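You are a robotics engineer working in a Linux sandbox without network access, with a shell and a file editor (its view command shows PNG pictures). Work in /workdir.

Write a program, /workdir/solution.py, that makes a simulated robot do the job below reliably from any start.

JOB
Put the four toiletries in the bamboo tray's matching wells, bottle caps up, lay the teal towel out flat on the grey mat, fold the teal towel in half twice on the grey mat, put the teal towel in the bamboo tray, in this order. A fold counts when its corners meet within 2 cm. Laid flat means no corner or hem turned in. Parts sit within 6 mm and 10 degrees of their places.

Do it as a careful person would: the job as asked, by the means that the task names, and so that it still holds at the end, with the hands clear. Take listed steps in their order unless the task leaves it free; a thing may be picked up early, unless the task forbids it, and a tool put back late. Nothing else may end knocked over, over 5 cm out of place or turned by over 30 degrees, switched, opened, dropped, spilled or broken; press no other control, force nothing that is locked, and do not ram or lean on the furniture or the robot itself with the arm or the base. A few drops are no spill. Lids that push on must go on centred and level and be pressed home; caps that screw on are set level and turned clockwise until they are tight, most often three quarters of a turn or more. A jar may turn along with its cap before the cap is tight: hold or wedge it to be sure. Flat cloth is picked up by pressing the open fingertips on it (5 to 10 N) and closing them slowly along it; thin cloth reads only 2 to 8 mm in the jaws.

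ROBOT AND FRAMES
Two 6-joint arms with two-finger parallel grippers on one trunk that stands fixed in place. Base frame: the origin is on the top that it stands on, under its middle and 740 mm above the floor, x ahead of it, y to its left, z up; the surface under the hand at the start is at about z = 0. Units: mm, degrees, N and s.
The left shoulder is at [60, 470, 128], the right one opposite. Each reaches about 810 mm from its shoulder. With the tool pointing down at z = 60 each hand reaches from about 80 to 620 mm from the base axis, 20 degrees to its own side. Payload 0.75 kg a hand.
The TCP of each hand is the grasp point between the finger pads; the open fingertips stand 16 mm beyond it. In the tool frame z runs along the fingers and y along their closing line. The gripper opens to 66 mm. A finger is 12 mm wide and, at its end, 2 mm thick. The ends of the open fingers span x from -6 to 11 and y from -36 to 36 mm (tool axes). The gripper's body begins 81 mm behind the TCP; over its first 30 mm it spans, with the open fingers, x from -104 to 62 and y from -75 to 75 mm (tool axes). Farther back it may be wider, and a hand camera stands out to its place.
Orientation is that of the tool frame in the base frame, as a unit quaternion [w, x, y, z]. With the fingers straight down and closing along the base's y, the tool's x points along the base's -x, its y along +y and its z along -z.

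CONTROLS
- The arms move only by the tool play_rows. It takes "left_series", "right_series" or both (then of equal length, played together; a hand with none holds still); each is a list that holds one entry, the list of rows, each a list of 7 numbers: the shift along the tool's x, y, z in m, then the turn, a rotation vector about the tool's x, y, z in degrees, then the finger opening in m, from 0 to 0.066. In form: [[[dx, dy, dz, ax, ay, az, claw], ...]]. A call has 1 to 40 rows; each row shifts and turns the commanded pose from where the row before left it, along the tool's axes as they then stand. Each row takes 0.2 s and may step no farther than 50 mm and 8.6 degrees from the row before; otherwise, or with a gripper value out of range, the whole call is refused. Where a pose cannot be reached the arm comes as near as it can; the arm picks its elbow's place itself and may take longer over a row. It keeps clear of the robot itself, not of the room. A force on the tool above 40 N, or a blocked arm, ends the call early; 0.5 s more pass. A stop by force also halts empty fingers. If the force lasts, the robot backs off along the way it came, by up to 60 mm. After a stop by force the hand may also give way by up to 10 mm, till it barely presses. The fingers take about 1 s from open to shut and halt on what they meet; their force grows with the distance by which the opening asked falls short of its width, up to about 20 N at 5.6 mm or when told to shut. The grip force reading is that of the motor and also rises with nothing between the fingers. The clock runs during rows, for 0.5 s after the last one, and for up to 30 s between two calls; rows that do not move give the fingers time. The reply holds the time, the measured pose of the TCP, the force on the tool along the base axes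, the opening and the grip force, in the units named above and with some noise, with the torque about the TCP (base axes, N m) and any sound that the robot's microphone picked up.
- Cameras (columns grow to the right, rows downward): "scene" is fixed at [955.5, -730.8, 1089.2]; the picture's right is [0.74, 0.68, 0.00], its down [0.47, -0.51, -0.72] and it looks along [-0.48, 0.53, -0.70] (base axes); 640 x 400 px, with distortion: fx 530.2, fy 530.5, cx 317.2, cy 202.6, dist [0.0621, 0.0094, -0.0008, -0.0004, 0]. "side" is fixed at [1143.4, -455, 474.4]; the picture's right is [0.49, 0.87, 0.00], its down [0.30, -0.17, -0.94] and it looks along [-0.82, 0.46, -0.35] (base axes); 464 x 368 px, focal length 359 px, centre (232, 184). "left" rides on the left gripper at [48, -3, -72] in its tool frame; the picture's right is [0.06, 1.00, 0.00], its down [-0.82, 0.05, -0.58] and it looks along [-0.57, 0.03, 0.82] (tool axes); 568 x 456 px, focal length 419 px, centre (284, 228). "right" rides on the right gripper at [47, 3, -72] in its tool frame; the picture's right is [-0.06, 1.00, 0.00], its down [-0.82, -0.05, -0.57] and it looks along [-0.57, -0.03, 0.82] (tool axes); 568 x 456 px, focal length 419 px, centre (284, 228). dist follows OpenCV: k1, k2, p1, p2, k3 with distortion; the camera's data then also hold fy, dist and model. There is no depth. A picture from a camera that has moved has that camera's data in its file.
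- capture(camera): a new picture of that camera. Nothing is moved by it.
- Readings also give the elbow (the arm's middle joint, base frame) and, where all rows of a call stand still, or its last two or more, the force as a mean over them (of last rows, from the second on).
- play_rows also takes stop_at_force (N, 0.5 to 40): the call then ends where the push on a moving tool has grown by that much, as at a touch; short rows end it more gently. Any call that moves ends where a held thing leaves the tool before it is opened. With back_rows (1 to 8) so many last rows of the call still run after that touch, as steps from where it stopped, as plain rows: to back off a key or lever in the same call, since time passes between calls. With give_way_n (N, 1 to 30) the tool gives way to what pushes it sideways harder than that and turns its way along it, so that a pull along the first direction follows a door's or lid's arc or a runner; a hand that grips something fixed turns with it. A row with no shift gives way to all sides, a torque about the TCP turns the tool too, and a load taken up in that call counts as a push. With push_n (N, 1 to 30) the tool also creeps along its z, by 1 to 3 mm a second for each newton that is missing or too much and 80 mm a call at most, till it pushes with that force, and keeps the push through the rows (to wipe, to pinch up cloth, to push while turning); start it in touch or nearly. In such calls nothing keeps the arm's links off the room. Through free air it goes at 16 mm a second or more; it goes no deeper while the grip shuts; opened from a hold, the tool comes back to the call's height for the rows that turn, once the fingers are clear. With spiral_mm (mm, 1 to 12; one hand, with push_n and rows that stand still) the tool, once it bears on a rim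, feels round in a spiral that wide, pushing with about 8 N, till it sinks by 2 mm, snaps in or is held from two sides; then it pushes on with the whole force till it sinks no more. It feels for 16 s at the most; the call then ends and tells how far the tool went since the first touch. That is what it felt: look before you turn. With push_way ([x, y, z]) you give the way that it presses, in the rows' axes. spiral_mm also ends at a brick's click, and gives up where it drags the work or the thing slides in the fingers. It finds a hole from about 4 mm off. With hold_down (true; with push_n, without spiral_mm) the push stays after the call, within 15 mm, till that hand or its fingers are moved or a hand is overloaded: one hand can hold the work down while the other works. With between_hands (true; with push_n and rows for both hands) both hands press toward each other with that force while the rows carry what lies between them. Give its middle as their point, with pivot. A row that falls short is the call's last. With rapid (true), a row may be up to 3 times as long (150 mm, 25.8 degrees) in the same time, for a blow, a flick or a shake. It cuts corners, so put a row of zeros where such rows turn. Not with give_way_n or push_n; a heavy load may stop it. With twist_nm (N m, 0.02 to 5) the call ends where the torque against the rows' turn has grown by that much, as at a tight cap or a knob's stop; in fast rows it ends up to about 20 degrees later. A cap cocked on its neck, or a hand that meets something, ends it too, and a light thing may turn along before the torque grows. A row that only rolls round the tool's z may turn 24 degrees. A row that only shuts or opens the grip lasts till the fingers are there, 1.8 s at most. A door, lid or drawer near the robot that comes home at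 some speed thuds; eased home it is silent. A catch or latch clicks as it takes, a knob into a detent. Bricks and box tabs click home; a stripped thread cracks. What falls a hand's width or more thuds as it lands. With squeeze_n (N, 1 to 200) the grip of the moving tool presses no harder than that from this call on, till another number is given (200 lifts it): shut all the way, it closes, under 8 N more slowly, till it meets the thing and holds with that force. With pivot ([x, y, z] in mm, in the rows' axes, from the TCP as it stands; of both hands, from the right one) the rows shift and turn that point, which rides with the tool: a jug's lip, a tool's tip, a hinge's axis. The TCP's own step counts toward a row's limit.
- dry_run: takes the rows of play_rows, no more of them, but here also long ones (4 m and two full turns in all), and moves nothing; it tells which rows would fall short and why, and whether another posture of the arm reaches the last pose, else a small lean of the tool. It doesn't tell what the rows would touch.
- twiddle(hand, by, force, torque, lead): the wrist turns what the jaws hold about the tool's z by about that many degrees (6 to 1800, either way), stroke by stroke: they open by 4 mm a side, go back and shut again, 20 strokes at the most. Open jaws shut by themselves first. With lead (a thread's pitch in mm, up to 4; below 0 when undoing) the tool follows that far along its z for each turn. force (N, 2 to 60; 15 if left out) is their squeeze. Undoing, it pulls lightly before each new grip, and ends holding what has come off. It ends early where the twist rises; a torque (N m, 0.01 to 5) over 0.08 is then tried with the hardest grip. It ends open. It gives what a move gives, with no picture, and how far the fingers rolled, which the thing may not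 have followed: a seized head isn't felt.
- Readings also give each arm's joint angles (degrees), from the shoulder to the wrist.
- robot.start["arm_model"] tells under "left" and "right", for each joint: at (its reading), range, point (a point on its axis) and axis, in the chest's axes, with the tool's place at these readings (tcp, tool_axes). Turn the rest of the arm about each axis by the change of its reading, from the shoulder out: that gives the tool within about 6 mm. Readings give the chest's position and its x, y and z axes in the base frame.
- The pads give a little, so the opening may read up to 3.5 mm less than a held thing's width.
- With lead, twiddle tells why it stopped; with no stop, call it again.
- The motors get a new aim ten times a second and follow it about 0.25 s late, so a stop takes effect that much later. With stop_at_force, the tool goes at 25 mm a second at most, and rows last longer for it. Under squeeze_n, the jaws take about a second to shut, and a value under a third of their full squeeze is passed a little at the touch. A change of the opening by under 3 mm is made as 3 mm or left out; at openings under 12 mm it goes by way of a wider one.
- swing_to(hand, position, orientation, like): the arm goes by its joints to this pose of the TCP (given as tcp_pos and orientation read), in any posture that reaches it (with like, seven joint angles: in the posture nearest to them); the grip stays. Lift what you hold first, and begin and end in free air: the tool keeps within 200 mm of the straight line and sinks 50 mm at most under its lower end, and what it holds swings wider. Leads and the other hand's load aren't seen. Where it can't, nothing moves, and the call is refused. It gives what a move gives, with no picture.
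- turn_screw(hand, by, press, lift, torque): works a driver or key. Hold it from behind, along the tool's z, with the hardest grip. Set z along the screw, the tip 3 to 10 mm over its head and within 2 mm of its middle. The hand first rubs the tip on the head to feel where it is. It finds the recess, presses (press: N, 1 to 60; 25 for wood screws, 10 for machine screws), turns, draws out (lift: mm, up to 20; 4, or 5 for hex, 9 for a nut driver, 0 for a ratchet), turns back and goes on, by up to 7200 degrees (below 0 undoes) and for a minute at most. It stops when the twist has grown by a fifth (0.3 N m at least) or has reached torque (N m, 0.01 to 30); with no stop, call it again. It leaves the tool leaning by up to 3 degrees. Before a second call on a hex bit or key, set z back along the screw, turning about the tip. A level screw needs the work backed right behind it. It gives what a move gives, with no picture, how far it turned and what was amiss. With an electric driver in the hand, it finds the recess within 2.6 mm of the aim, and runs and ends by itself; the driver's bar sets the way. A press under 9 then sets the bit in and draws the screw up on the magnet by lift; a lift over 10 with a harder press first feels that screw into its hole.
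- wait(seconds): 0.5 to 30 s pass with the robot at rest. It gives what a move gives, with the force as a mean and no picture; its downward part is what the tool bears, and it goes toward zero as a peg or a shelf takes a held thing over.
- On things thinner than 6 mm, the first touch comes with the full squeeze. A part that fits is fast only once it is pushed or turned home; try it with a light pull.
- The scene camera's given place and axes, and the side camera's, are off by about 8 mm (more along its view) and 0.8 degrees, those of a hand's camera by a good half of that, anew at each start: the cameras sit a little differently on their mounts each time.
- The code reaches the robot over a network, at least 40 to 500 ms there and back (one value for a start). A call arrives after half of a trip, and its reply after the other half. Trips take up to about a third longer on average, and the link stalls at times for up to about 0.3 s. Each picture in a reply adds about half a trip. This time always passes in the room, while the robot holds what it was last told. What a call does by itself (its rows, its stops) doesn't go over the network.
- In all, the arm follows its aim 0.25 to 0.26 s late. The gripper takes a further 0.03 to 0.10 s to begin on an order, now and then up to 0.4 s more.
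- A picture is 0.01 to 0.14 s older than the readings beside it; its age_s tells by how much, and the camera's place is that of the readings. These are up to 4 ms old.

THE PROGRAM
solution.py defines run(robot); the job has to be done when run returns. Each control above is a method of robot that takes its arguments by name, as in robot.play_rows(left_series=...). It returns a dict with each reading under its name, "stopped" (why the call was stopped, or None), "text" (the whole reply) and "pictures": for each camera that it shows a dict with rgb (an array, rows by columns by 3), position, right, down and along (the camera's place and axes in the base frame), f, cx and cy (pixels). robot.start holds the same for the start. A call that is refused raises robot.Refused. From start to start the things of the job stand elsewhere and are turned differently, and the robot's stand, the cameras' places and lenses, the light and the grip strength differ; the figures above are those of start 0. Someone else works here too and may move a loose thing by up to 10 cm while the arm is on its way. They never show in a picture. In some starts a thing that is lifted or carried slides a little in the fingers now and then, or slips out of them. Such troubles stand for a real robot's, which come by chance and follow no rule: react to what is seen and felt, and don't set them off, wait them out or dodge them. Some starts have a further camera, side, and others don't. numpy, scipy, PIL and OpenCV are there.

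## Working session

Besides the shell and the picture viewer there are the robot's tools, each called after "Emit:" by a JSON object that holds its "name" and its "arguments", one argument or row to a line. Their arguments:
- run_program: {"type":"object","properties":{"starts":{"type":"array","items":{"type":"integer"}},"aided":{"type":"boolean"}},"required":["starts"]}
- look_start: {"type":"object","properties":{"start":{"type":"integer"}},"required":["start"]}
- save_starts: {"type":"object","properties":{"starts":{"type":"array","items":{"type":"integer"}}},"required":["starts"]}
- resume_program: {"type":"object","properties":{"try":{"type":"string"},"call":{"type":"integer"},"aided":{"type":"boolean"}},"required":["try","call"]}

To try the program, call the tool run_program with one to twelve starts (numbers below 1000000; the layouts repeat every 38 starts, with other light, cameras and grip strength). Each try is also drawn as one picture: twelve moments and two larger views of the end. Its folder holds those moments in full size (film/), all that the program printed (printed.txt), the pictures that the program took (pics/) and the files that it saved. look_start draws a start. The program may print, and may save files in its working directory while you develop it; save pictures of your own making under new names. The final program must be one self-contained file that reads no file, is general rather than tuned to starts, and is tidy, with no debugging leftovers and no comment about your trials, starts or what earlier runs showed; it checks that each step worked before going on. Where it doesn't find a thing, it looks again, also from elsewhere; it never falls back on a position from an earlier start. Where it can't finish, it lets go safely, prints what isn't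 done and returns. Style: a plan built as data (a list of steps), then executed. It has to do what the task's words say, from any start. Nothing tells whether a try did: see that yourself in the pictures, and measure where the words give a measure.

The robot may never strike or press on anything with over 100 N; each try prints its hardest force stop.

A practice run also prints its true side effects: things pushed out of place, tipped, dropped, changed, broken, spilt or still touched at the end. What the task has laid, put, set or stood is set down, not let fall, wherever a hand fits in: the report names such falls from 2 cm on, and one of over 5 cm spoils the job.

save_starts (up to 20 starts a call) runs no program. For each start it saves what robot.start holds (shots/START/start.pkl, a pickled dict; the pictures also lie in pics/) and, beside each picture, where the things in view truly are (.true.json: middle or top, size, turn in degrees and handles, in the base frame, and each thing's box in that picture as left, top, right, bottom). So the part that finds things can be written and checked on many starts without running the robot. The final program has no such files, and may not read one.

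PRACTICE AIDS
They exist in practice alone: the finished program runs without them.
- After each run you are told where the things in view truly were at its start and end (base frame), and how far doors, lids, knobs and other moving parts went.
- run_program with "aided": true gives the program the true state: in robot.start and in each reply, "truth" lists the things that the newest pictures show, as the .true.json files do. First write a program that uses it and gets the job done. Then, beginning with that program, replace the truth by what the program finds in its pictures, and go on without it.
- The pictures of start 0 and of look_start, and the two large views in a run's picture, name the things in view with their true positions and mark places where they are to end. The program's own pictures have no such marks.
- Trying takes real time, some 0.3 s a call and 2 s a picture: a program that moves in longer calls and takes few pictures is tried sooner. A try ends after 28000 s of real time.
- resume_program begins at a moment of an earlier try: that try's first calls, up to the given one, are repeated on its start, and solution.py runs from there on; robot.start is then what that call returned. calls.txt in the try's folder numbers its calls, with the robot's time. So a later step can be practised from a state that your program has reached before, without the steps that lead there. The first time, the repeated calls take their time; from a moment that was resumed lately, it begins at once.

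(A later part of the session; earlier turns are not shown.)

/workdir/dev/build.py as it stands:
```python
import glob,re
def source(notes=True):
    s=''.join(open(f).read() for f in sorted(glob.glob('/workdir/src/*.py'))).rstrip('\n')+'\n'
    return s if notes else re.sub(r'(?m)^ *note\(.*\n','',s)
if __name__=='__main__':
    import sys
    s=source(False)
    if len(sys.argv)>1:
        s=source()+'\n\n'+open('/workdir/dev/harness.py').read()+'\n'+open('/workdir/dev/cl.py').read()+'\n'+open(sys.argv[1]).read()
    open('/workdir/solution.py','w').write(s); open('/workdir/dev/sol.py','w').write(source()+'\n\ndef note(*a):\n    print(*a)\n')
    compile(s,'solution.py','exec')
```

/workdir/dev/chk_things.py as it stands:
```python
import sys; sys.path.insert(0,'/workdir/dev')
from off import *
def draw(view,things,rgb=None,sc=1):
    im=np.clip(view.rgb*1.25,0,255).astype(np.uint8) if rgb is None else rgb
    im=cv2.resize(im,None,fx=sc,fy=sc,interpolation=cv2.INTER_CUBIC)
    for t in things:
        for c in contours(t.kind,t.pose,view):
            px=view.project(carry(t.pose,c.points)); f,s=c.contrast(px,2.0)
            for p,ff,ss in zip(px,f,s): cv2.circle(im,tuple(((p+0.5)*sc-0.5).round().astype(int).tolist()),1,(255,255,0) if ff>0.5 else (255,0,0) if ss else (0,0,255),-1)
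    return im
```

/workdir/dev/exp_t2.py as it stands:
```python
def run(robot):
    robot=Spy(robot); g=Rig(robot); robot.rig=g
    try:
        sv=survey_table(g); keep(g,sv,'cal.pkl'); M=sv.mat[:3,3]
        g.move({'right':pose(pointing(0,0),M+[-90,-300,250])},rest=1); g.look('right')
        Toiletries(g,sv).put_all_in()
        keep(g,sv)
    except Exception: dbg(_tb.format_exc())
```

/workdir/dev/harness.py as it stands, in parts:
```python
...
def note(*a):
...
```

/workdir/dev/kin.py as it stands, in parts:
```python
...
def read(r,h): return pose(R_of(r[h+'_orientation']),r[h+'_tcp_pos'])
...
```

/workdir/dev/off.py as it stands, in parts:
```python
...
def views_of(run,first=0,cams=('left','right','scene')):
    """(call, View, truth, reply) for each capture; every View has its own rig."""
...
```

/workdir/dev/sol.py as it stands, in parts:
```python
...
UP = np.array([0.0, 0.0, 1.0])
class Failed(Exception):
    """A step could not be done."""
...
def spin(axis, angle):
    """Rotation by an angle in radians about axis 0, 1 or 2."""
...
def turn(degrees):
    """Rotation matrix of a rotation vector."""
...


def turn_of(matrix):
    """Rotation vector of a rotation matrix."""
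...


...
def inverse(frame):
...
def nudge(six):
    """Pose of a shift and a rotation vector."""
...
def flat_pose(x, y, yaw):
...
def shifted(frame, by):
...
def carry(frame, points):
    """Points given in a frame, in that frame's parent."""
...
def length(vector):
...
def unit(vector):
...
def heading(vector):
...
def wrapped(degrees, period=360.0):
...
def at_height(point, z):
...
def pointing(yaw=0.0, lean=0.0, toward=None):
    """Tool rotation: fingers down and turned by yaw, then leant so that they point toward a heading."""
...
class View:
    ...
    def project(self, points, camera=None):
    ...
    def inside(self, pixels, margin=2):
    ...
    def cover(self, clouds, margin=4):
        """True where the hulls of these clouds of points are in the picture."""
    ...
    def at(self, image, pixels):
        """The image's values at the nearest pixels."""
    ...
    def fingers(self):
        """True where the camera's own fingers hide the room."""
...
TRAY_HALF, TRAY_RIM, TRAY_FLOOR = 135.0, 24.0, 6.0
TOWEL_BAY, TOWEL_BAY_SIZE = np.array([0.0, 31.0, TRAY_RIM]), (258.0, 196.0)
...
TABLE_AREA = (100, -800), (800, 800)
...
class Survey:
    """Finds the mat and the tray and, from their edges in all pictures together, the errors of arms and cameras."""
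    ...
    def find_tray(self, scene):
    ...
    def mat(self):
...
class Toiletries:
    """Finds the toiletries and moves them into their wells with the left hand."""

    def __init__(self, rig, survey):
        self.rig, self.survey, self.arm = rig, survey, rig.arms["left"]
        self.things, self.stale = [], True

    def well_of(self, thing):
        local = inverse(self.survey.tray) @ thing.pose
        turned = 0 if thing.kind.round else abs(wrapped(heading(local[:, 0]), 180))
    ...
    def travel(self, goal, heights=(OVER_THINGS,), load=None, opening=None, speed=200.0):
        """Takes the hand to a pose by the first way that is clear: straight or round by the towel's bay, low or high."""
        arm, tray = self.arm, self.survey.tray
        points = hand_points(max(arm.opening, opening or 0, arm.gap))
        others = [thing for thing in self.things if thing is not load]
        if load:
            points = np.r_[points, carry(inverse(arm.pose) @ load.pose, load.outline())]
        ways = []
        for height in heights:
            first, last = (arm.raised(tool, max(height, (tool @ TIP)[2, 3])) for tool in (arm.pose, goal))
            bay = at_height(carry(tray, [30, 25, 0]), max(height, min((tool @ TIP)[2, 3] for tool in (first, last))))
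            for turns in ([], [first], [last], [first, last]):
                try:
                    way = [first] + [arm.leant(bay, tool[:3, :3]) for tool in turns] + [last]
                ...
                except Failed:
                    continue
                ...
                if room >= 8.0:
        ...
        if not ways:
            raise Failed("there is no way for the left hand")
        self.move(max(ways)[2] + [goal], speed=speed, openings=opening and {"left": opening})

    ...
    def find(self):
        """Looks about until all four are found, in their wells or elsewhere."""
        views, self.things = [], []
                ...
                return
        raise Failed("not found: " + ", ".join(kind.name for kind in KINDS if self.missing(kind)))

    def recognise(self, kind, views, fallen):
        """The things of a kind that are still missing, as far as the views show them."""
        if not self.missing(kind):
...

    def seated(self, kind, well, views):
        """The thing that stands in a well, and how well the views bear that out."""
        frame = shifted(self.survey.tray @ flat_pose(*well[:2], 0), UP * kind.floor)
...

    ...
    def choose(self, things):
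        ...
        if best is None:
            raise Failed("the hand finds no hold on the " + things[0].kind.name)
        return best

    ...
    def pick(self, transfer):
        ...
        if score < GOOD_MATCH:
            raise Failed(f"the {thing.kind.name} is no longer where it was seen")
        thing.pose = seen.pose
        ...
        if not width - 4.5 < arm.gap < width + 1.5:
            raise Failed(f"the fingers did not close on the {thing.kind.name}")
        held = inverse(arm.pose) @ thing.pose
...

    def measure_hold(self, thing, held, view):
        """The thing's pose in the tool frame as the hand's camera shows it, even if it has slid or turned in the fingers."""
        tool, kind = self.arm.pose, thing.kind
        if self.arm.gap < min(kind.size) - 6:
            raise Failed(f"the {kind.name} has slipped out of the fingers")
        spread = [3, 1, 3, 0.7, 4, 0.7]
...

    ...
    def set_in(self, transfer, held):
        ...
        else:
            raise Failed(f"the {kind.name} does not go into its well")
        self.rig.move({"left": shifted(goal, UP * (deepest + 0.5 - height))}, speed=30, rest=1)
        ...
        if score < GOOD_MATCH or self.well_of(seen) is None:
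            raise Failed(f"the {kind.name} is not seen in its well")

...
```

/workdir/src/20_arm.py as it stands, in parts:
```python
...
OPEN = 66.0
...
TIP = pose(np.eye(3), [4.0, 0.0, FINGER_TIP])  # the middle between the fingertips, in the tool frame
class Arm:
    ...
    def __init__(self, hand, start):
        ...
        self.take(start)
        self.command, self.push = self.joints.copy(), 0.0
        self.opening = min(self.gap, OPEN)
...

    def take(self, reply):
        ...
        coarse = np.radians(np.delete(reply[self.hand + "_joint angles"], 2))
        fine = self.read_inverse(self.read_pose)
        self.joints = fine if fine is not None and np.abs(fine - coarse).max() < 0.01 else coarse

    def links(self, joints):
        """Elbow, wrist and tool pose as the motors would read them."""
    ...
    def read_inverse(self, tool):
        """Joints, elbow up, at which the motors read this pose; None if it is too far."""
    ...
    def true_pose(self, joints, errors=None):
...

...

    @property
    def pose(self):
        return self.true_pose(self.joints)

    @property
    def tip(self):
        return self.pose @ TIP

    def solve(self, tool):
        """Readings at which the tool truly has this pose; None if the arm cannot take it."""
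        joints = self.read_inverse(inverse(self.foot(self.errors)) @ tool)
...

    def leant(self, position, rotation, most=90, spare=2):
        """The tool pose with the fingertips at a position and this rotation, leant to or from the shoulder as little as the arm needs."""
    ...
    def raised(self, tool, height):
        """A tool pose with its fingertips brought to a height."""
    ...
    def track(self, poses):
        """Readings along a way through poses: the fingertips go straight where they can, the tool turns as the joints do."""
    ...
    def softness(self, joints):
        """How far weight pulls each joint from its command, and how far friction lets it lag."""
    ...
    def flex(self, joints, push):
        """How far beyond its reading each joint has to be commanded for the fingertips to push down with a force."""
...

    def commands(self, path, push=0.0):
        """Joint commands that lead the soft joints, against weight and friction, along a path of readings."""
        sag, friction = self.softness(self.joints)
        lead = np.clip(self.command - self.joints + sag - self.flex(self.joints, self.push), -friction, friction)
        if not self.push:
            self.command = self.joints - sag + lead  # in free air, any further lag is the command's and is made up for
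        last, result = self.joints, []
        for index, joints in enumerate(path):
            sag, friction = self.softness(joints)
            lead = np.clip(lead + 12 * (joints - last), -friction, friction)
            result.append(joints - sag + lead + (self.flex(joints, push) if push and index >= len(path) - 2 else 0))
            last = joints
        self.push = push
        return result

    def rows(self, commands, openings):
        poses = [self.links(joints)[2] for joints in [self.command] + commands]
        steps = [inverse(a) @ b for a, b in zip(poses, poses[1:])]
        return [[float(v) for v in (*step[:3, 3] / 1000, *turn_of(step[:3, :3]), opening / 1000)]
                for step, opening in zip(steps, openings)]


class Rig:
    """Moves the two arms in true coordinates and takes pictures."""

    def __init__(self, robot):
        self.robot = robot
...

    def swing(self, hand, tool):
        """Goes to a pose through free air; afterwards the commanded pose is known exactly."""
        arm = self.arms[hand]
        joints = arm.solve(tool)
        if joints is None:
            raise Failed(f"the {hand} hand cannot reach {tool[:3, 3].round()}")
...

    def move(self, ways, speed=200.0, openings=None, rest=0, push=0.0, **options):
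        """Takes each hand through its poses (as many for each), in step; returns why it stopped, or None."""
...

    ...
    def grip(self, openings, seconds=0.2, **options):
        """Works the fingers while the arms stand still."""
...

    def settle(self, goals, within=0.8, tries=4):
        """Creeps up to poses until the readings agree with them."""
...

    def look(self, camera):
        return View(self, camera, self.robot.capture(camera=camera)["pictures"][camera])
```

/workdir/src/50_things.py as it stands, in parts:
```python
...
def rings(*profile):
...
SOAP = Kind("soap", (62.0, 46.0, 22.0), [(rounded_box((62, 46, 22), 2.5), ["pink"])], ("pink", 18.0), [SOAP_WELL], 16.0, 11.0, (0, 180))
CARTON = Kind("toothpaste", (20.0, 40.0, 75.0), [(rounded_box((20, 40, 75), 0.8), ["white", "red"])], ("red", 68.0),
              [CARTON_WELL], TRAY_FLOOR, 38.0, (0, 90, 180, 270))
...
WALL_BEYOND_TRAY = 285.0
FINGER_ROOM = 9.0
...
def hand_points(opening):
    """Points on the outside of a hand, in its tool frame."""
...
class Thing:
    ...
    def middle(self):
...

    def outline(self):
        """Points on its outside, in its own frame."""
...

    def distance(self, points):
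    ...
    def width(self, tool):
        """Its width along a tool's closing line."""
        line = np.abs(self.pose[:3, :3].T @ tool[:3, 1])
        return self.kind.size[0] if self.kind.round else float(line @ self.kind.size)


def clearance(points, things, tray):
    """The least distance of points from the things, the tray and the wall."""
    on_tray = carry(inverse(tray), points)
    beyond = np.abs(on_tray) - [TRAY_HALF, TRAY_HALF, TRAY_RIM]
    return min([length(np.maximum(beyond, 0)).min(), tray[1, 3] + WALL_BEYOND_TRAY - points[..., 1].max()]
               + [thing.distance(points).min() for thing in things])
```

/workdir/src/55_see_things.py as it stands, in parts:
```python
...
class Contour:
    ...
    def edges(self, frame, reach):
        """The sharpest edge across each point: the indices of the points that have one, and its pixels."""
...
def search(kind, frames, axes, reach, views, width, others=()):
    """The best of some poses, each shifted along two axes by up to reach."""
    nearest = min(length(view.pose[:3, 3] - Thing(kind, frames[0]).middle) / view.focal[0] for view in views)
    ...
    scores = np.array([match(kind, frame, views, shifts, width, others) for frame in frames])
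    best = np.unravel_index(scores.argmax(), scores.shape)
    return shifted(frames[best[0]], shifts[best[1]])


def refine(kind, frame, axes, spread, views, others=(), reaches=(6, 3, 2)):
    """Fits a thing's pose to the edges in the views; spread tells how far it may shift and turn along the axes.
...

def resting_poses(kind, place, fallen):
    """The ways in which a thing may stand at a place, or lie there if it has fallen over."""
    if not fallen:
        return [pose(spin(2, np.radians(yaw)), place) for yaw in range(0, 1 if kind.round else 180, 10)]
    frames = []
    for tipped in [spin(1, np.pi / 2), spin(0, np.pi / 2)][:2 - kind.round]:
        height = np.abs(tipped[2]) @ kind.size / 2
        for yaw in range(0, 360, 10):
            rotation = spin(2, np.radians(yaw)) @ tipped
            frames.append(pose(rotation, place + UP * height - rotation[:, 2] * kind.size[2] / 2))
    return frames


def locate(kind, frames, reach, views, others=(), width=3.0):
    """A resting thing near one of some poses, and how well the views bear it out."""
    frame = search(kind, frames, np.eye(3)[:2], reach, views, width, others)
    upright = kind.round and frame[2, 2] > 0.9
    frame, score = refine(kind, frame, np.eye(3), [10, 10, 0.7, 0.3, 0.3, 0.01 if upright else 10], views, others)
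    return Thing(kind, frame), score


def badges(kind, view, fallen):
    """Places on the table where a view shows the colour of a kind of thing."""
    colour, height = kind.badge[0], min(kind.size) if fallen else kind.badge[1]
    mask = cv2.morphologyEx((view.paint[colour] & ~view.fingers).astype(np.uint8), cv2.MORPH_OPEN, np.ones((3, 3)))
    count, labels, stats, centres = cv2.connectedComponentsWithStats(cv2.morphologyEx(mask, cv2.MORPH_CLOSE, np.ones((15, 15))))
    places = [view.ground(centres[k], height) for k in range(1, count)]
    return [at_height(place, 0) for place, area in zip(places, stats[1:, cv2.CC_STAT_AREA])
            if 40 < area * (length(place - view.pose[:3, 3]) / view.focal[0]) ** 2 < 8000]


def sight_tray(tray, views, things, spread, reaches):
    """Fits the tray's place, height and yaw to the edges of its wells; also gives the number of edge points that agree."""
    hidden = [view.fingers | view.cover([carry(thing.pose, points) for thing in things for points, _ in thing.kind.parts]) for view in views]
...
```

View /workdir/view/a.png

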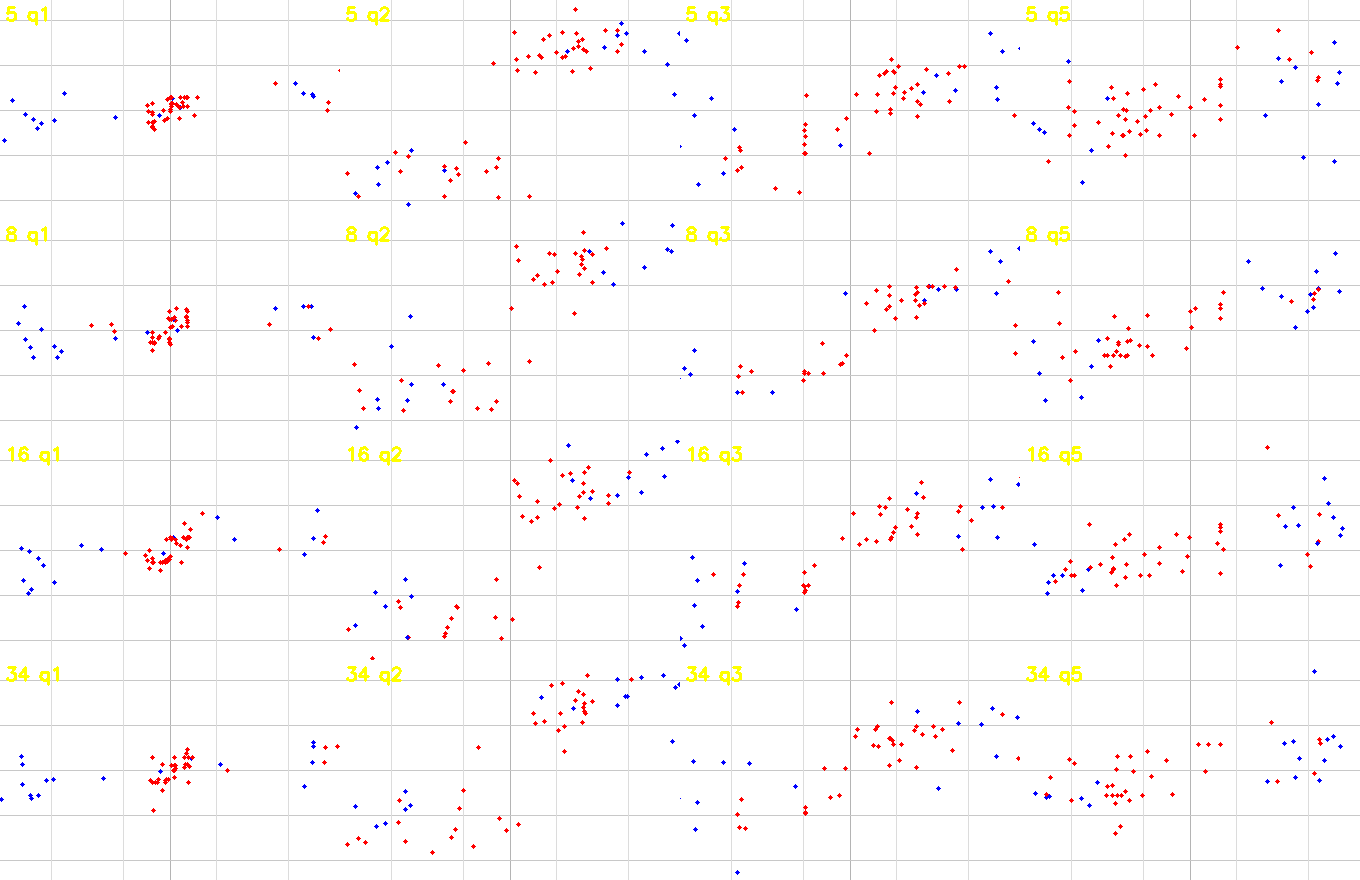

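```bash
cd /workdir && python3 - <<'E'
s=open('src/20_arm.py').read()
a=s.index('    def commands(self'); b=s.index('    def rows(self')
s=s[:a]+'''    def commands(self, path, push=0.0):
        """Joint commands that lead the soft joints, against weight and friction, along a path of readings."""
        sag, friction = self.softness(self.joints)
        lead = self.command - self.joints + sag - self.flex(self.joints, self.push)
        extra = np.zeros(6)  # how much more than expected a joint lags in the way that it was last led
        if self.push:
            lead = np.clip(lead, -friction, friction)
        else:
            surplus = lead - np.where(self.led, self.led * friction, np.clip(lead, -friction, friction))
            extra = np.clip(surplus / 2, -0.004, 0.004) * np.abs(self.led)
            self.command, lead = self.command - surplus + extra, lead - surplus + extra
        last, result = self.joints, []
        for index, joints in enumerate(path):
            sag, friction = self.softness(joints)
            low, high = -friction + extra * (self.led < 0), friction + extra * (self.led > 0)
            lead = np.clip(lead + 12 * (joints - last), low, high)
            result.append(joints - sag + lead + (self.flex(joints, push) if push and index >= len(path) - 2 else 0))
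            last = joints
        self.push, self.led = push, (1.0 * (lead > high - 1e-4) - (lead < low + 1e-4)) * (push == 0)
        return result

    def stopped(self):
        """After a stop, the command is the measured pose."""
        self.command, self.led = self.joints.copy(), np.zeros(6)

'''+s[b:]
s=s.replace("self.command, self.push = self.joints.copy(), 0.0","self.command, self.push, self.led = self.joints.copy(), 0.0, np.zeros(6)")
s=s.replace('''                arm = self.arms[hand]
                arm.command = arm.joints.copy() if reply["stopped"] else commands[hand][part[-1]]
''','''                self.arms[hand].command = commands[hand][part[-1]]
                if reply["stopped"]:
                    self.arms[hand].stopped()
''')
a=s.index('    def swing(self'); b=s.index('    def move(self')
s=s[:a]+s[b:]
a=s.index('    def settle(self'); b=s.index('    def look(self')
s=s[:a]+s[b:]
# readings: weigh the rounded joint angles against the finer pose reading
s=s.replace("self.joints = fine if fine is not None and np.abs(fine - coarse).max() < 0.01 else coarse",
"""slopes = np.column_stack([self.links(coarse + 1e-4 * axis)[2][:3, 3] - self.links(coarse)[2][:3, 3] for axis in np.eye(6)]) / 1e-4
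        miss = self.read_pose[:3, 3] - self.links(coarse)[2][:3, 3]
        self.joints = coarse + slopes.T @ np.linalg.solve(slopes @ slopes.T + 200 ** 2 * np.eye(3), miss)  # the angles are read rounded""")
s=s.replace("        fine = self.read_inverse(self.read_pose)\n","")
open('src/20_arm.py','w').write(s)

s=open('src/50_things.py').read()
a=s.index('def clearance(')
s=s[:a]+'''def clearance(points, things, tray):
    """The least distance of points from the things, the tray and the wall; negative under the table's top."""
    local = carry(inverse(tray), points)
    over_rim = np.maximum(local[:, 2] - TRAY_RIM, 0)
    outside = length(np.maximum(np.abs(local[:, :2]) - TRAY_HALF, 0))
    in_bay = np.maximum(np.min(np.array(TOWEL_BAY_SIZE) / 2 - np.abs(local[:, :2] - TOWEL_BAY[:2]), axis=1), 0)
    over_floor = local[:, 2] - TRAY_FLOOR * (outside == 0)
    return min([np.hypot(outside + in_bay, over_rim).min(), 3 * over_floor.min(), tray[1, 3] + WALL_BEYOND_TRAY - points[:, 1].max()]
               + [thing.distance(points).min() for thing in things])
'''
s=s.replace('''    def outline(self):''','''    @property
    def upright(self):
        return self.pose[2, 2] > np.cos(np.radians(8))

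    def resting(self, level=0.0):
        """The same thing, raised or lowered to touch a level."""
        lowest = min(carry(self.pose, points)[:, 2].min() for points, _ in self.kind.parts)
        return Thing(self.kind, shifted(self.pose, UP * (level - lowest)))

    def outline(self):''')
s=s.replace('''        return self.kind.size[0] if self.kind.round else float(line @ self.kind.size)''','''        return self.kind.size[0] + line[2] * self.kind.size[2] / 2 if self.kind.round else float(line @ self.kind.size)''')
open('src/50_things.py','w').write(s)

s=open('src/55_see_things.py').read()
a=s.index('def resting_poses('); b=s.index('def badges(')
s=s[:a]+'''def resting_poses(kind, place, fallen):
    """The ways in which a thing may stand at a place or, if it has fallen, lie or lean there."""
    if not fallen:
        return [pose(spin(2, np.radians(yaw)), place) for yaw in range(0, 1 if kind.round else 180, 10)]
    frames = []
    for axis, tilt in itertools.product(range(2 - kind.round), np.radians([18, 36, 54, 72, 90] + [105] * kind.round)):
        tipped = Thing(kind, pose(spin(axis, tilt), np.zeros(3))).resting(place[2])
        frames += [flat_pose(*place[:2], yaw) @ shifted(tipped.pose, -at_height(tipped.middle, 0)) for yaw in range(0, 360, 15)]
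    return frames


def locate(kind, frames, reach, views, others=(), width=3.0):
    """A resting thing near one of some poses, and how well the views bear it out."""
    results = []
    for frame in search(kind, frames, np.eye(3)[:2], reach, views, width, others)[:1 + len(frames) // 40]:
        if frame[2, 2] > 0.999:
            spread = [10, 10, 0.7, 0.3, 0.3, 0.01 if kind.round else 10]
        else:
            spread = [10, 10, 6, 10, 10, 10] if len(views) > 1 else [10, 10, 2, 3, 3, 10]
        results.append(refine(kind, frame, np.eye(3), spread, views, others, (2 * width, width, 3, 2)))
    frame, score = max(results, key=lambda pair: pair[1])
    if kind is CARTON and frame[2, 2] < 0.5:
        frame = max((frame, frame @ pose(spin(0, np.pi), UP * kind.size[2])), key=lambda option: band_seen(option, views))
    return Thing(kind, frame), score


def band_seen(frame, views):
    """How much red the views show round the top end of the carton."""
    band = carry(frame, [[x, y, CARTON.badge[1]] for x in (-10, 10) for y in (-12, 0, 12)])
    return sum(view.at(view.paint["red"], view.project(band)).sum() for view in views)


'''+s[b:]
s=s.replace('''"""The best of some poses, each shifted along two axes by up to reach."""''','''"""The poses, each at its best shift along two axes by up to reach, with the best one first."""''')
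s=s.replace('''    best = np.unravel_index(scores.argmax(), scores.shape)
    return shifted(frames[best[0]], shifts[best[1]])
''','''    return [shifted(frames[k], shifts[scores[k].argmax()]) for k in np.argsort(-scores.max(axis=1))]
''')
open('src/55_see_things.py','w').write(s)
E
cat > src/60_toiletries.py <<'E'


# ---------------------------------------------------------------- putting the toiletries in

# Where the left hand looks for toiletries from: x and y from the tray's middle, height of the fingertips, yaw and lean.
WELLS_VIEW = (-100, -100, 200, 0, -10)
SEARCH_VIEWS = [[WELLS_VIEW, (70, -130, 220, 0, 10), (70, -10, 220, 0, 10), (70, 70, 220, 35, 8), (20, 100, 220, 85, 5)],
                [(-60, 100, 220, 100, 0), (120, 130, 200, 140, -10), (0, 120, 230, -90, -10), (130, -40, 200, -80, -5),
                 (0, -120, 230, -90, 0), (-60, -230, 220, 0, -5)]]
SPARE_SPOTS = [(0, 140), (0, 60), (-70, 140), (70, 170)]  # from the mat's middle
OVER_THINGS = 108.0
GOOD_MATCH = 0.55


@dataclass(eq=False)
class Transfer:
    """A way to move a thing: the tool's pose in the thing's frame, and the thing's goal in the tray's frame."""
    thing: Thing
    grasp: np.ndarray
    opening: float
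    cost: float
    goal: np.ndarray = None
    well: np.ndarray = None


class Toiletries:
    """Finds the toiletries and moves them into their wells with the left hand."""

    def __init__(self, rig, survey):
        self.rig, self.survey, self.arm = rig, survey, rig.arms["left"]
        self.things, self.stale = [], True

    def well_of(self, thing):
        local = inverse(self.survey.tray) @ thing.pose
        turned = 0 if thing.kind.round else abs(wrapped(heading(local[:, 0]), 180))
        if thing.upright and turned < 8 and abs(local[2, 3] - thing.kind.floor) < 4:
            return next((well for well in thing.kind.wells if length(local[:2, 3] - well[:2]) < 5), None)
        return None

    def loose(self):
        return [thing for thing in self.things if self.well_of(thing) is None]

    def others(self, thing):
        return [other for other in self.things if other is not thing]

    def missing(self, kind):
        return len(kind.wells) - sum(thing.kind is kind for thing in self.things)

    # ------------------------------------------------------------ moving among them

    def travel(self, goal, heights=(OVER_THINGS,), load=None, opening=None, speed=200.0):
        """Takes the hand to a pose by the first way that is clear: straight or round by the towel's bay, low or high."""
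        arm, tray = self.arm, self.survey.tray
        points = hand_points(max(arm.opening, opening or 0, arm.gap))
        if load:
            points = np.r_[points, carry(inverse(arm.pose) @ load.pose, load.outline())]
        ways = []
        for height, route in itertools.product(heights, ([], [0], [1], [0, 1])):
            try:
                ends = [arm.raised(tool, max(height, (tool @ TIP)[2, 3])) for tool in (arm.pose, goal)]
                bay = at_height(carry(tray, [30, 25, 0]), min((tool @ TIP)[2, 3] for tool in ends))
                way = ends[:1] + [arm.leant(bay, ends[k][:3, :3]) for k in route] + ends[1:]
                room = min(clearance(carry(arm.true_pose(joints), points), self.others(load), tray) for joints in arm.track(way)[12:])
            except Failed:
                continue
            ways.append((room, way))
            if room >= 8:
                break
        if not ways:
            raise Failed("there is no way for the left hand")
        self.move(max(ways, key=lambda pair: pair[0])[1] + [goal], speed=speed, openings=opening and {"left": opening})

    def move(self, way, **options):
        stopped = self.rig.move({"left": way}, rest=1, **options)
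        if stopped:
            raise Failed(stopped)

    def look_from(self, x, y, z, yaw, lean):
        self.travel(self.arm.leant(self.survey.tray[:3, 3] + [x, y, z], pointing(yaw, lean)), opening=OPEN)
        return self.rig.look("left")

    # ------------------------------------------------------------ finding them

    def find(self):
        """Looks about until all four are found, in their wells or elsewhere."""
        views = []
        for places in SEARCH_VIEWS:
            views += [self.look_from(*place) for place in places]
            if not self.follow_tray(views, 20 * len(views)):
                self.survey.find_tray(self.rig.look("scene"))
                self.follow_tray(views, 0)
            self.things = []
            for kind, well in ((kind, well) for kind in KINDS for well in kind.wells):
                thing, score = self.seated(kind, well, views)
                self.things += [thing] * (score > GOOD_MATCH and self.well_of(thing) is well)
            for fallen, kind in itertools.product((False, True)[:1 + (len(views) > len(places))], KINDS):
                self.things += self.recognise(kind, views, fallen) if self.missing(kind) else []
            if not any(self.missing(kind) for kind in KINDS):
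                self.stale = False
                return
        raise Failed("not found: " + ", ".join(kind.name for kind in KINDS if self.missing(kind)))

    def recognise(self, kind, views, fallen):
        """The things of a kind that are still missing, as far as the views show them."""
        sightings = [(place, view) for view in views for place in badges(kind, view, fallen, self.things)
                     if TABLE_AREA[0][0] < place[0] < TABLE_AREA[1][0] and abs(place[1]) < TABLE_AREA[1][1]]
        apart, found = 45 if fallen else 12, []
        while sightings:
            near = max(([pair for pair in sightings if length(pair[0] - place) < apart] for place, _ in sightings), key=len)
            sightings = [pair for pair in sightings if all(pair is not other for other in near)]
            place = np.mean([place for place, _ in near], axis=0)
            on_tray = np.abs(carry(inverse(self.survey.tray), place)[:2]).max() < TRAY_HALF
            shown = sorted({view for _, view in near}, key=lambda view: length(view.pose[:3, 3] - place))[:3] if fallen else views
            for level in (TRAY_FLOOR, TRAY_RIM) if on_tray else (0,):
                frames = resting_poses(kind, place + UP * level, fallen)
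                found.append(locate(kind, frames, 34 if fallen else 16, shown, self.things, 5.0 if fallen else 3.0))
        result = []
        for thing, score in sorted(found, key=lambda pair: -pair[1]):
            note("  cand", kind.name, fallen, thing.middle, round(thing.pose[2, 2], 2), score)
            if score > GOOD_MATCH + 0.1 * (not fallen) and all(other.distance(thing.middle) > 5 for other in self.things + result):
                result.append(thing)
        return result[:self.missing(kind)]

    def seated(self, kind, well, views):
        """The thing that stands in a well, and how well the views bear that out."""
        frame = shifted(self.survey.tray @ flat_pose(*well[:2], 0), UP * kind.floor)
        frame, score = refine(kind, frame, np.eye(3), [2, 2, 2, 2, 2, 0.01 if kind.round else 2], views, self.things)
        colour, height = kind.badge
        ring = carry(frame, rings((min(kind.size[:2]) / 2 - 1, height)))
        coloured = max(np.mean(view.at(view.paint[colour], view.project(ring)) & view.inside(view.project(ring))) for view in views)
        return Thing(kind, frame), score * (coloured > 0.15 or kind is CARTON)

    def follow_tray(self, views, enough):
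        """Measures the tray anew, and with it what stands in it, if the views show enough of its edges."""
        tray, agreeing = sight_tray(self.survey.tray, views, self.things, [4, 4, 0.5, 1], [14, 7, 3, 2])
        note("follow", tray[:2, 3] - self.survey.tray[:2, 3], agreeing)
        if agreeing >= enough:
            seated, before = [thing for thing in self.things if self.well_of(thing) is not None], self.survey.tray
            self.survey.tray_place = np.r_[tray[:2, 3], heading(tray[:, 0])]
            for thing in seated:
                thing.pose = self.survey.tray @ inverse(before) @ thing.pose
        return agreeing >= enough

    # ------------------------------------------------------------ choosing what to do

    def grasps(self, thing, leans):
        """The grasps with a level closing line that the hand can take on a thing without touching anything else."""
        kind, axes = thing.kind, thing.pose[:3, :3]
        if thing.upright:
            point, yaws = carry(thing.pose, UP * kind.grip_height), heading(axes[:, 0]) + np.array(kind.grip_yaws)
        else:
            longest = axes[:, np.argmax(length(axes[:2].T) * kind.size)]
            point, yaws = thing.middle + 8 * axes[:, 2] * (kind is not SOAP), heading(longest) + np.array([0, 180])
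            point[2] = max(point[2] - 8, carry(thing.pose, thing.outline())[:, 2].min() + 5)
        for yaw, lean in itertools.product(yaws, leans):
            wanted = pose(pointing(yaw, lean), point + UP * abs(lean) / 12 * (not thing.upright)) @ inverse(TIP)
            try:
                tool = self.arm.leant((wanted @ TIP)[:3, 3], wanted[:3, :3], most=8)
            except Failed:
                continue
            opening = min(OPEN, thing.width(wanted) + 2 * FINGER_ROOM)
            room = clearance(carry(tool, hand_points(opening)), self.others(thing), self.survey.tray)
            if room > 1:
                cost = (-3 * min(room, 18) + 0.5 * abs(lean) + 2 * length(turn_of(tool[:3, :3].T @ wanted[:3, :3]))
                        + 0.05 * abs(np.degrees(self.arm.solve(tool)[5] - self.arm.joints[5])) + 0.8 * (thing.width(wanted) - min(kind.size[:2])))
                yield Transfer(thing, inverse(thing.pose) @ wanted, opening, cost), room

    def with_goals(self, transfer, goals, well=None):
        """The transfer with each of these goals at which the hand can set the thing down."""
        arm, tray, thing = self.arm, self.survey.tray, transfer.thing
        roll = arm.solve(self.grasp_pose(transfer))[5]
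        for goal in goals:
            tool = tray @ goal @ transfer.grasp
            joints = [arm.solve(shifted(tool, UP * z)) for z in (0, 35)]
            if all(values is not None for values in joints):
                points = carry(tool, hand_points(transfer.opening))
                room = min([other.distance(points).min() for other in self.others(thing)] + [14])
                if well is None:
                    room = min(room, clearance(np.r_[points, carry(tray @ goal, thing.outline()) + UP * 5], self.others(thing), tray))
                cost = (-3 * room + 0.05 * abs(np.degrees(joints[0][5] - roll)) + 0.5 * max(0, np.degrees(max(abs(roll), abs(joints[0][5]))) - 150)
                        + 0.1 * length(thing.middle - carry(tray, goal[:3, 3])))
                if room > 3:
                    yield Transfer(thing, transfer.grasp, transfer.opening, transfer.cost + cost, goal, well)

    def spare_goals(self, thing, rotation):
        """Poses, in the tray's frame, in which a thing may rest on a spare spot of the mat, tipped as by this rotation."""
        tipped = Thing(thing.kind, pose(rotation, np.zeros(3))).resting()
        return [inverse(self.survey.tray) @ self.survey.mat @ flat_pose(x, y, yaw) @ shifted(tipped.pose, -at_height(tipped.middle, 0))
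                for x, y in SPARE_SPOTS for yaw in range(0, 360, 30)]

    def into_well(self, thing):
        taken = [self.well_of(other) for other in self.things]
        well = next(well for well in thing.kind.wells if all(well is not other for other in taken))
        for transfer, room in self.grasps(thing, (0, -8, 8, 16, 24)) if thing.upright else []:
            yaws = np.arange(0, 360, 90) - heading(-transfer.grasp[:, 0]) if thing.kind.round else (0, 180)
            if room > 3 or thing.kind is SOAP:
                yield from self.with_goals(transfer, [shifted(flat_pose(*well[:2], yaw), UP * thing.kind.floor) for yaw in yaws], well)

    def stood_up(self, thing):
        for transfer, _ in self.grasps(thing, (0, -12, 12, -24, 24, -34, 34, -42, 42, -50, 50)):
            if abs(transfer.grasp[2, 1]) < 0.2:
                yield from self.with_goals(transfer, self.spare_goals(thing, np.eye(3)))

    def moved_aside(self, thing):
        for transfer, _ in self.grasps(thing, (0, -12, 12, -24, 24)):
            for option in self.with_goals(transfer, self.spare_goals(thing, thing.pose[:3, :3])):
                placed = Thing(thing.kind, self.survey.tray @ option.goal)
                option.cost += 60 * abs(unit(at_height(placed.middle - self.arm.shoulder, 0)) @ placed.pose[:3, 2])
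                yield option

    def choose(self):
        """The best next transfer: into a well, else upright onto the mat, else just to where there is room."""
        for ways in (self.into_well, self.stood_up, self.moved_aside):
            best = min((transfer for thing in self.loose() for transfer in ways(thing)), key=lambda transfer: transfer.cost, default=None)
            if best:
                note("choose", ways.__name__, best.thing.kind.name, (self.grasp_pose(best) @ TIP)[:3, 3], self.grasp_pose(best)[:3, 2], round(best.cost))
                return best
        raise Failed("the hand finds no hold on the " + self.loose()[0].kind.name)

    # ------------------------------------------------------------ taking and setting down

    def grasp_pose(self, transfer):
        wanted = transfer.thing.pose @ transfer.grasp
        return self.arm.leant((wanted @ TIP)[:3, 3], wanted[:3, :3], most=12)

    def pick(self, transfer):
        """Looks at a thing from close by, takes it and checks the grip; gives its pose in the tool frame."""
        arm, thing = self.arm, transfer.thing
        above = arm.raised(self.grasp_pose(transfer), OVER_THINGS + max(0, thing.pose[2, 3] - 10))
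        back = arm.raised(shifted(above, 25 * unit(at_height(above[:3, 0], 0))), (above @ TIP)[2, 3])
        self.travel(back if clearance(carry(back, hand_points(OPEN)), self.others(thing), self.survey.tray) > 12 else above, opening=OPEN)
        view = self.rig.look("left")
        if view.inside(view.project(thing.middle), 10):
            turns = range(-12, 13, 4) if thing.upright and not thing.kind.round else [0]
            seen, score = locate(thing.kind, [thing.pose @ flat_pose(0, 0, yaw) for yaw in turns], 9, [view], self.others(thing), width=4.0)
            note("close", thing.kind.name, seen.middle - thing.middle, score)
            if score < GOOD_MATCH:
                raise Failed(f"the {thing.kind.name} is no longer where it was seen")
            thing.pose = seen.pose if thing.upright else shifted(thing.pose, at_height(seen.middle - thing.middle, 0))
        tool, top = self.grasp_pose(transfer), carry(thing.pose, thing.outline())[:, 2].max()
        self.move([above, arm.raised(tool, top + 18)], speed=120, openings={"left": transfer.opening})
        self.move(arm.raised(tool, (tool @ TIP)[2, 3] + 8), speed=55)
        self.move(tool, speed=30)
        note("at", arm.pose[:3, 3] - tool[:3, 3])
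        self.rig.grip({"left": 0}, 0.6)
        note("grip", arm.gap, thing.width(tool))
        if not min(thing.kind.size) - 4.5 < arm.gap < thing.width(thing.pose @ transfer.grasp) + (1.5 if thing.upright else 6):
            raise Failed(f"the fingers did not close on the {thing.kind.name}")
        held = inverse(arm.pose) @ thing.pose
        held = pose(turn(np.degrees(np.cross(held[:3, :3] @ transfer.grasp[:3, 1], [0, 1, 0]))), np.zeros(3)) @ held
        held[1, 3] -= Thing(thing.kind, held).middle[1]
        thing.pose = arm.pose @ held
        return held

    def measure_hold(self, thing, held, view):
        """The thing's pose in the tool frame as the hand's camera shows it, even if it has slid or turned in the fingers."""
        tool, kind = self.arm.pose, thing.kind
        if self.arm.gap < min(kind.size) - 6:
            raise Failed(f"the {kind.name} has slipped out of the fingers")
        spread = [3, 1, 3, 0.7, 4, 0.7]
        frame, score = refine(kind, tool @ held, tool[:3, :3], spread, [view], reaches=(10, 5, 3, 2))
        if score < 0.85:
            tipped = [tool @ nudge([0, 0, 0, 0, angle, 0]) @ held for angle in range(-36, 37, 4)]
            for guess in search(kind, tipped, tool[:3, :3].T[[0, 2]], 22, [view], 6.0)[:3]:
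                other = refine(kind, guess, tool[:3, :3], spread, [view], reaches=(10, 5, 3, 2))
                frame, score = other if other[1] > score + 0.03 else (frame, score)
        note("hold", (inverse(tool) @ frame)[:3, 3] - held[:3, 3], turn_of((inverse(tool) @ frame @ inverse(held))[:3, :3]), score)
        thing.pose = frame if score > 0.45 else tool @ held
        return inverse(tool) @ thing.pose

    def carry_to(self, transfer, held, height):
        """Carries the held thing, as low as the way allows, until it hangs over its goal with its lowest point at a height."""
        thing = transfer.thing
        thing.pose = self.arm.pose @ held
        tool = Thing(thing.kind, self.survey.tray @ transfer.goal).resting(height).pose @ inverse(held)
        hanging = max(self.arm.tip[2, 3] - carry(thing.pose, thing.outline())[:, 2].min(), (tool @ TIP)[2, 3] - height)
        self.travel(tool, [hanging + TRAY_RIM + 14, hanging + OVER_THINGS - 10], load=thing, speed=130)

    def let_go(self):
        self.rig.grip({"left": min(OPEN, self.arm.gap + 12)}, 0.6)
        tool = self.arm.pose
        self.move([self.arm.raised(tool, (tool @ TIP)[2, 3] + 25), self.arm.raised(tool, max(OVER_THINGS, (tool @ TIP)[2, 3] + 25))], speed=100)
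        self.rig.grip({"left": OPEN})

    def set_aside(self, transfer, held):
        """Sets the held thing down on the mat."""
        thing = transfer.thing
        self.carry_to(transfer, held, 20)
        held = self.measure_hold(thing, held, self.rig.look("left"))
        for height in (6, 0.5):
            self.move(Thing(thing.kind, self.survey.tray @ transfer.goal).resting(height).pose @ inverse(held), speed=30)
        thing.pose = self.survey.tray @ transfer.goal
        self.let_go()
        self.stale = not thing.upright

    def line_up(self, transfer, held, offset):
        """Comes down in steps to just over the well, by what the camera shows of the thing and the tray."""
        tray = self.survey.tray
        for height, look in ((12, True), (7, True), (4.5, False), (2.5, False)):
            if look:
                view = self.rig.look("left")
                held = self.measure_hold(transfer.thing, held, view)
                tray, agreeing = sight_tray(tray, [view], self.things, [1.5, 1.5, 0.7, 0.4], [12, 6, 3, 2])
                note("tray", carry(tray, transfer.well) - carry(self.survey.tray, transfer.well), agreeing)
            seat = shifted(tray @ transfer.goal, [*offset, 0]) @ inverse(held)
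            self.move(shifted(seat, UP * (TRAY_RIM + height - transfer.thing.kind.floor)), speed=25)
        note("lined", (self.arm.pose @ held)[:3, 3] - (seat @ held)[:3, 3] - UP * (TRAY_RIM + height - transfer.thing.kind.floor))
        return held, seat

    def set_in(self, transfer, held):
        """Lowers the held thing into its well, feeling whether it enters, and checks that it stands there."""
        arm, thing, kind = self.arm, transfer.thing, transfer.thing.kind
        self.carry_to(transfer, held, TRAY_RIM + 20)
        for offset in [(0, 0), (0, 0), (1.5, 0.7), (-1.5, -0.7)]:
            held, seat = self.line_up(transfer, held, offset)
            lowest = max(0.5, TRAY_RIM + 1.5 - (seat @ TIP)[2, 3])
            entered = shifted(seat, UP * max(lowest, TRAY_RIM - 8 - kind.floor))
            self.rig.move({"left": entered}, speed=20, rest=1)
            short = (arm.pose @ held)[:3, 3] - (entered @ held)[:3, 3]
            note("entered", short)
            if short[2] < 3.5 and length(short[:2]) < 3.5:
                break
            self.move(shifted(seat, UP * (TRAY_RIM + 18 - kind.floor)), speed=40)
        else:
            spare = Transfer(thing, inverse(held), transfer.opening, 0)
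            thing.pose = arm.pose @ held
            for option in sorted(self.with_goals(spare, self.spare_goals(thing, np.eye(3))), key=lambda option: option.cost)[:1]:
                self.set_aside(option, held)
            raise Failed(f"the {kind.name} does not go into its well")
        self.rig.move({"left": shifted(seat, UP * lowest)}, speed=30, rest=1)
        thing.pose = self.survey.tray @ transfer.goal
        self.let_go()
        view = self.rig.look("left")
        self.follow_tray([view], 30)
        self.things.remove(thing)
        seen, score = self.seated(kind, transfer.well, [view])
        self.things.append(seen)
        note("seated", seen.pose[:3, 3] - thing.pose[:3, 3], turn_of(seen.pose[:3, :3]), score)
        if score < GOOD_MATCH or self.well_of(seen) is None:
            raise Failed(f"the {kind.name} is not seen in its well")

    def put_all_in(self):
        troubles = []
        while len(troubles) < 8:
            try:
                if self.stale:
                    self.find()
                    note("found", *[f"{thing.kind.name} {thing.middle.round()} {thing.pose[2, 2]:.1f} {self.well_of(thing) is not None}" for thing in self.things])
                if not self.loose():
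                    return
                transfer = self.choose()
                if transfer.well is None:
                    troubles.append(Failed(f"the {transfer.thing.kind.name} cannot be brought to its well"))
                (self.set_aside if transfer.well is None else self.set_in)(transfer, self.pick(transfer))
            except Failed as failure:
                note("FAILED", failure)
                troubles.append(failure)
                self.stale = True
                if self.arm.opening < OPEN:
                    self.let_go()
        raise troubles[-1]
E
python3 - <<'E'
s=open('/workdir/src/55_see_things.py').read()
s=s.replace('def badges(kind, view, fallen):','def badges(kind, view, fallen, known):').replace('''    """Places on the table where a view shows the colour of a kind of thing."""''','''    """Places on the table where a view shows the colour of a kind of thing, other than on the known things."""''')
s=s.replace("(view.paint[colour] & ~view.fingers)","(view.paint[colour] & ~view.fingers & ~covered)").replace("    mask = cv2.morphologyEx((view.paint","    covered = view.cover([carry(thing.pose, thing.outline()) for thing in known])\n    mask = cv2.morphologyEx((view.paint")
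open('/workdir/src/55_see_things.py','w').write(s)
E
python3 dev/build.py dev/exp_t2.py; cat > dev/chk_find.py <<'E'
import sys,time; sys.path.insert(0,'/workdir/dev')
from chk_things import *
def offline(run,lo,hi,tray=None):
    c=pickle.load(open(f'/workdir/runs/{run}/cal.pkl','rb')); V=[v for v in views_of(run,lo,('left',)) if v[0]<=hi]; g=V[-1][1].rig
    sv=Survey.__new__(Survey); sv.tray_place=c['tray']; sv.mat_place=c['mat']; T=Toiletries(g,sv); vs=[v[1] for v in V]; t0=time.time()
    T.follow_tray(vs,0)
    for kind, well in ((kind, well) for kind in KINDS for well in kind.wells):
        thing, score = T.seated(kind, well, vs); print('seat',kind.name,round(score,2),end='; ')
        T.things += [thing] * int(score > GOOD_MATCH and T.well_of(thing) is well)
    print()
    for fallen, kind in itertools.product((False, True), KINDS):
        T.things += T.recognise(kind, vs, fallen) if T.missing(kind) else []
    print('time',round(time.time()-t0,1),'truth',{(x['name'][:6],*x['centre'],x['tilt']) for v in V for x in v[2] if 'tilt' in x and 'tray' not in x['name']})
    t0=time.time()
    try: b=T.choose()
    except Failed as f: print(f)
    print('time',round(time.time()-t0,1))
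    return T,vs
if __name__=='__main__':
    offline('023_start1',79,99); offline('023_start24',146,167); offline('023_start28',142,163)
E
python3 dev/chk_find.py
```

```text
follow [-0.07  0.07] 623
seat toothpaste 0.89; seat shampoo 0.4; seat shampoo 0.0; seat soap 0.0; 
  cand shampoo False [424.84 572.22  40.03] 1.0 0.9340613859245576
  cand shampoo False [424.84 572.22  40.03] 1.0 0.9338253894484186
  cand shampoo False [244.07 261.95  62.95] 1.0 0.4680518559047154
  cand shampoo False [255.06 273.99  45.01] 1.0 0.36382649285452706
  cand shampoo False [417.91 544.13  38.73] 1.0 0.2635997986352002
  cand soap False [508.89 381.5   10.81] 1.0 0.41905425999262563
  cand soap False [508.34 378.55  10.65] 1.0 0.31383753802678355
  cand shampoo True [243.02 263.19  43.5 ] -0.25 0.5423257282802036
  cand shampoo True [259.91 233.18  20.72] -0.0 0.5346369879586356
  cand soap True [507.54 381.    21.43] 0.86 0.9817073170731707
time 8.3 truth {('little', 238.0, 257.0, 45.0, 0), ('little', 421.0, 573.0, 39.0, 0), ('boxed ', 504.0, 382.0, 21.0, 32), ('toothp', 346.0, 260.0, 44.0, 0)}
choose into_well shampoo [424.86 572.27  33.03] [ 0.    0.41 -0.91] -30
time 0.1
follow [0.16 0.05] 542
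seat toothpaste 0.21; seat shampoo 0.54; seat shampoo 0.99; seat soap 0.93; 
  cand shampoo False [294.43 217.92  62.96] 1.0 0.6378340584891183
  cand shampoo False [289.72 208.86  45.  ] 1.0 0.5533528191702707
  cand toothpaste True [422.79 202.04  31.52] 0.32 0.8761360804239909
  cand shampoo True [291.37 213.23  65.63] 0.97 0.7415728432791574
  cand shampoo True [286.47 206.06  20.27] -0.05 0.7332475420454858
time 4.1 truth {('toothp', 419.0, 209.0, 39.0, 68), ('boxed ', 473.0, 208.0, 27.0, 0), ('little', 343.0, 208.0, 45.0, 0), ('little', 287.0, 208.0, 45.0, 0)}
choose stood_up toothpaste [430.38 201.83  27.06] [-0.21  0.01 -0.98] -16
time 0.2
follow [ 0.17 -0.42] 510
seat toothpaste 0.27; seat shampoo 0.28; seat shampoo 1.0; seat soap 0.89; 
  cand toothpaste False [390.15 310.37  43.56] 1.0 0.5543930466110641
  cand toothpaste False [390.46 303.97  61.49] 1.0 0.4167757836026205
  cand shampoo False [235.75 310.53  62.99] 1.0 0.4149564470563616
  cand shampoo False [249.09 284.1   44.99] 1.0 0.30209158488682336
  cand toothpaste True [384.65 302.1   41.11] 0.87 0.835187021891276
  cand shampoo True [273.66 312.38  64.  ] 0.81 0.532762368520101
  cand shampoo True [238.44 315.43  47.66] 0.95 0.5303726605006627
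time 5.4 truth {('little', 236.0, 308.0, 45.0, 0), ('boxed ', 422.0, 308.0, 27.0, 0), ('little', 294.0, 308.0, 45.0, 0), ('toothp', 370.0, 306.0, 43.0, 76)}
choose stood_up toothpaste [385.19 305.98  40.08] [ 0.  0. -1.] -31
time 0.8
```

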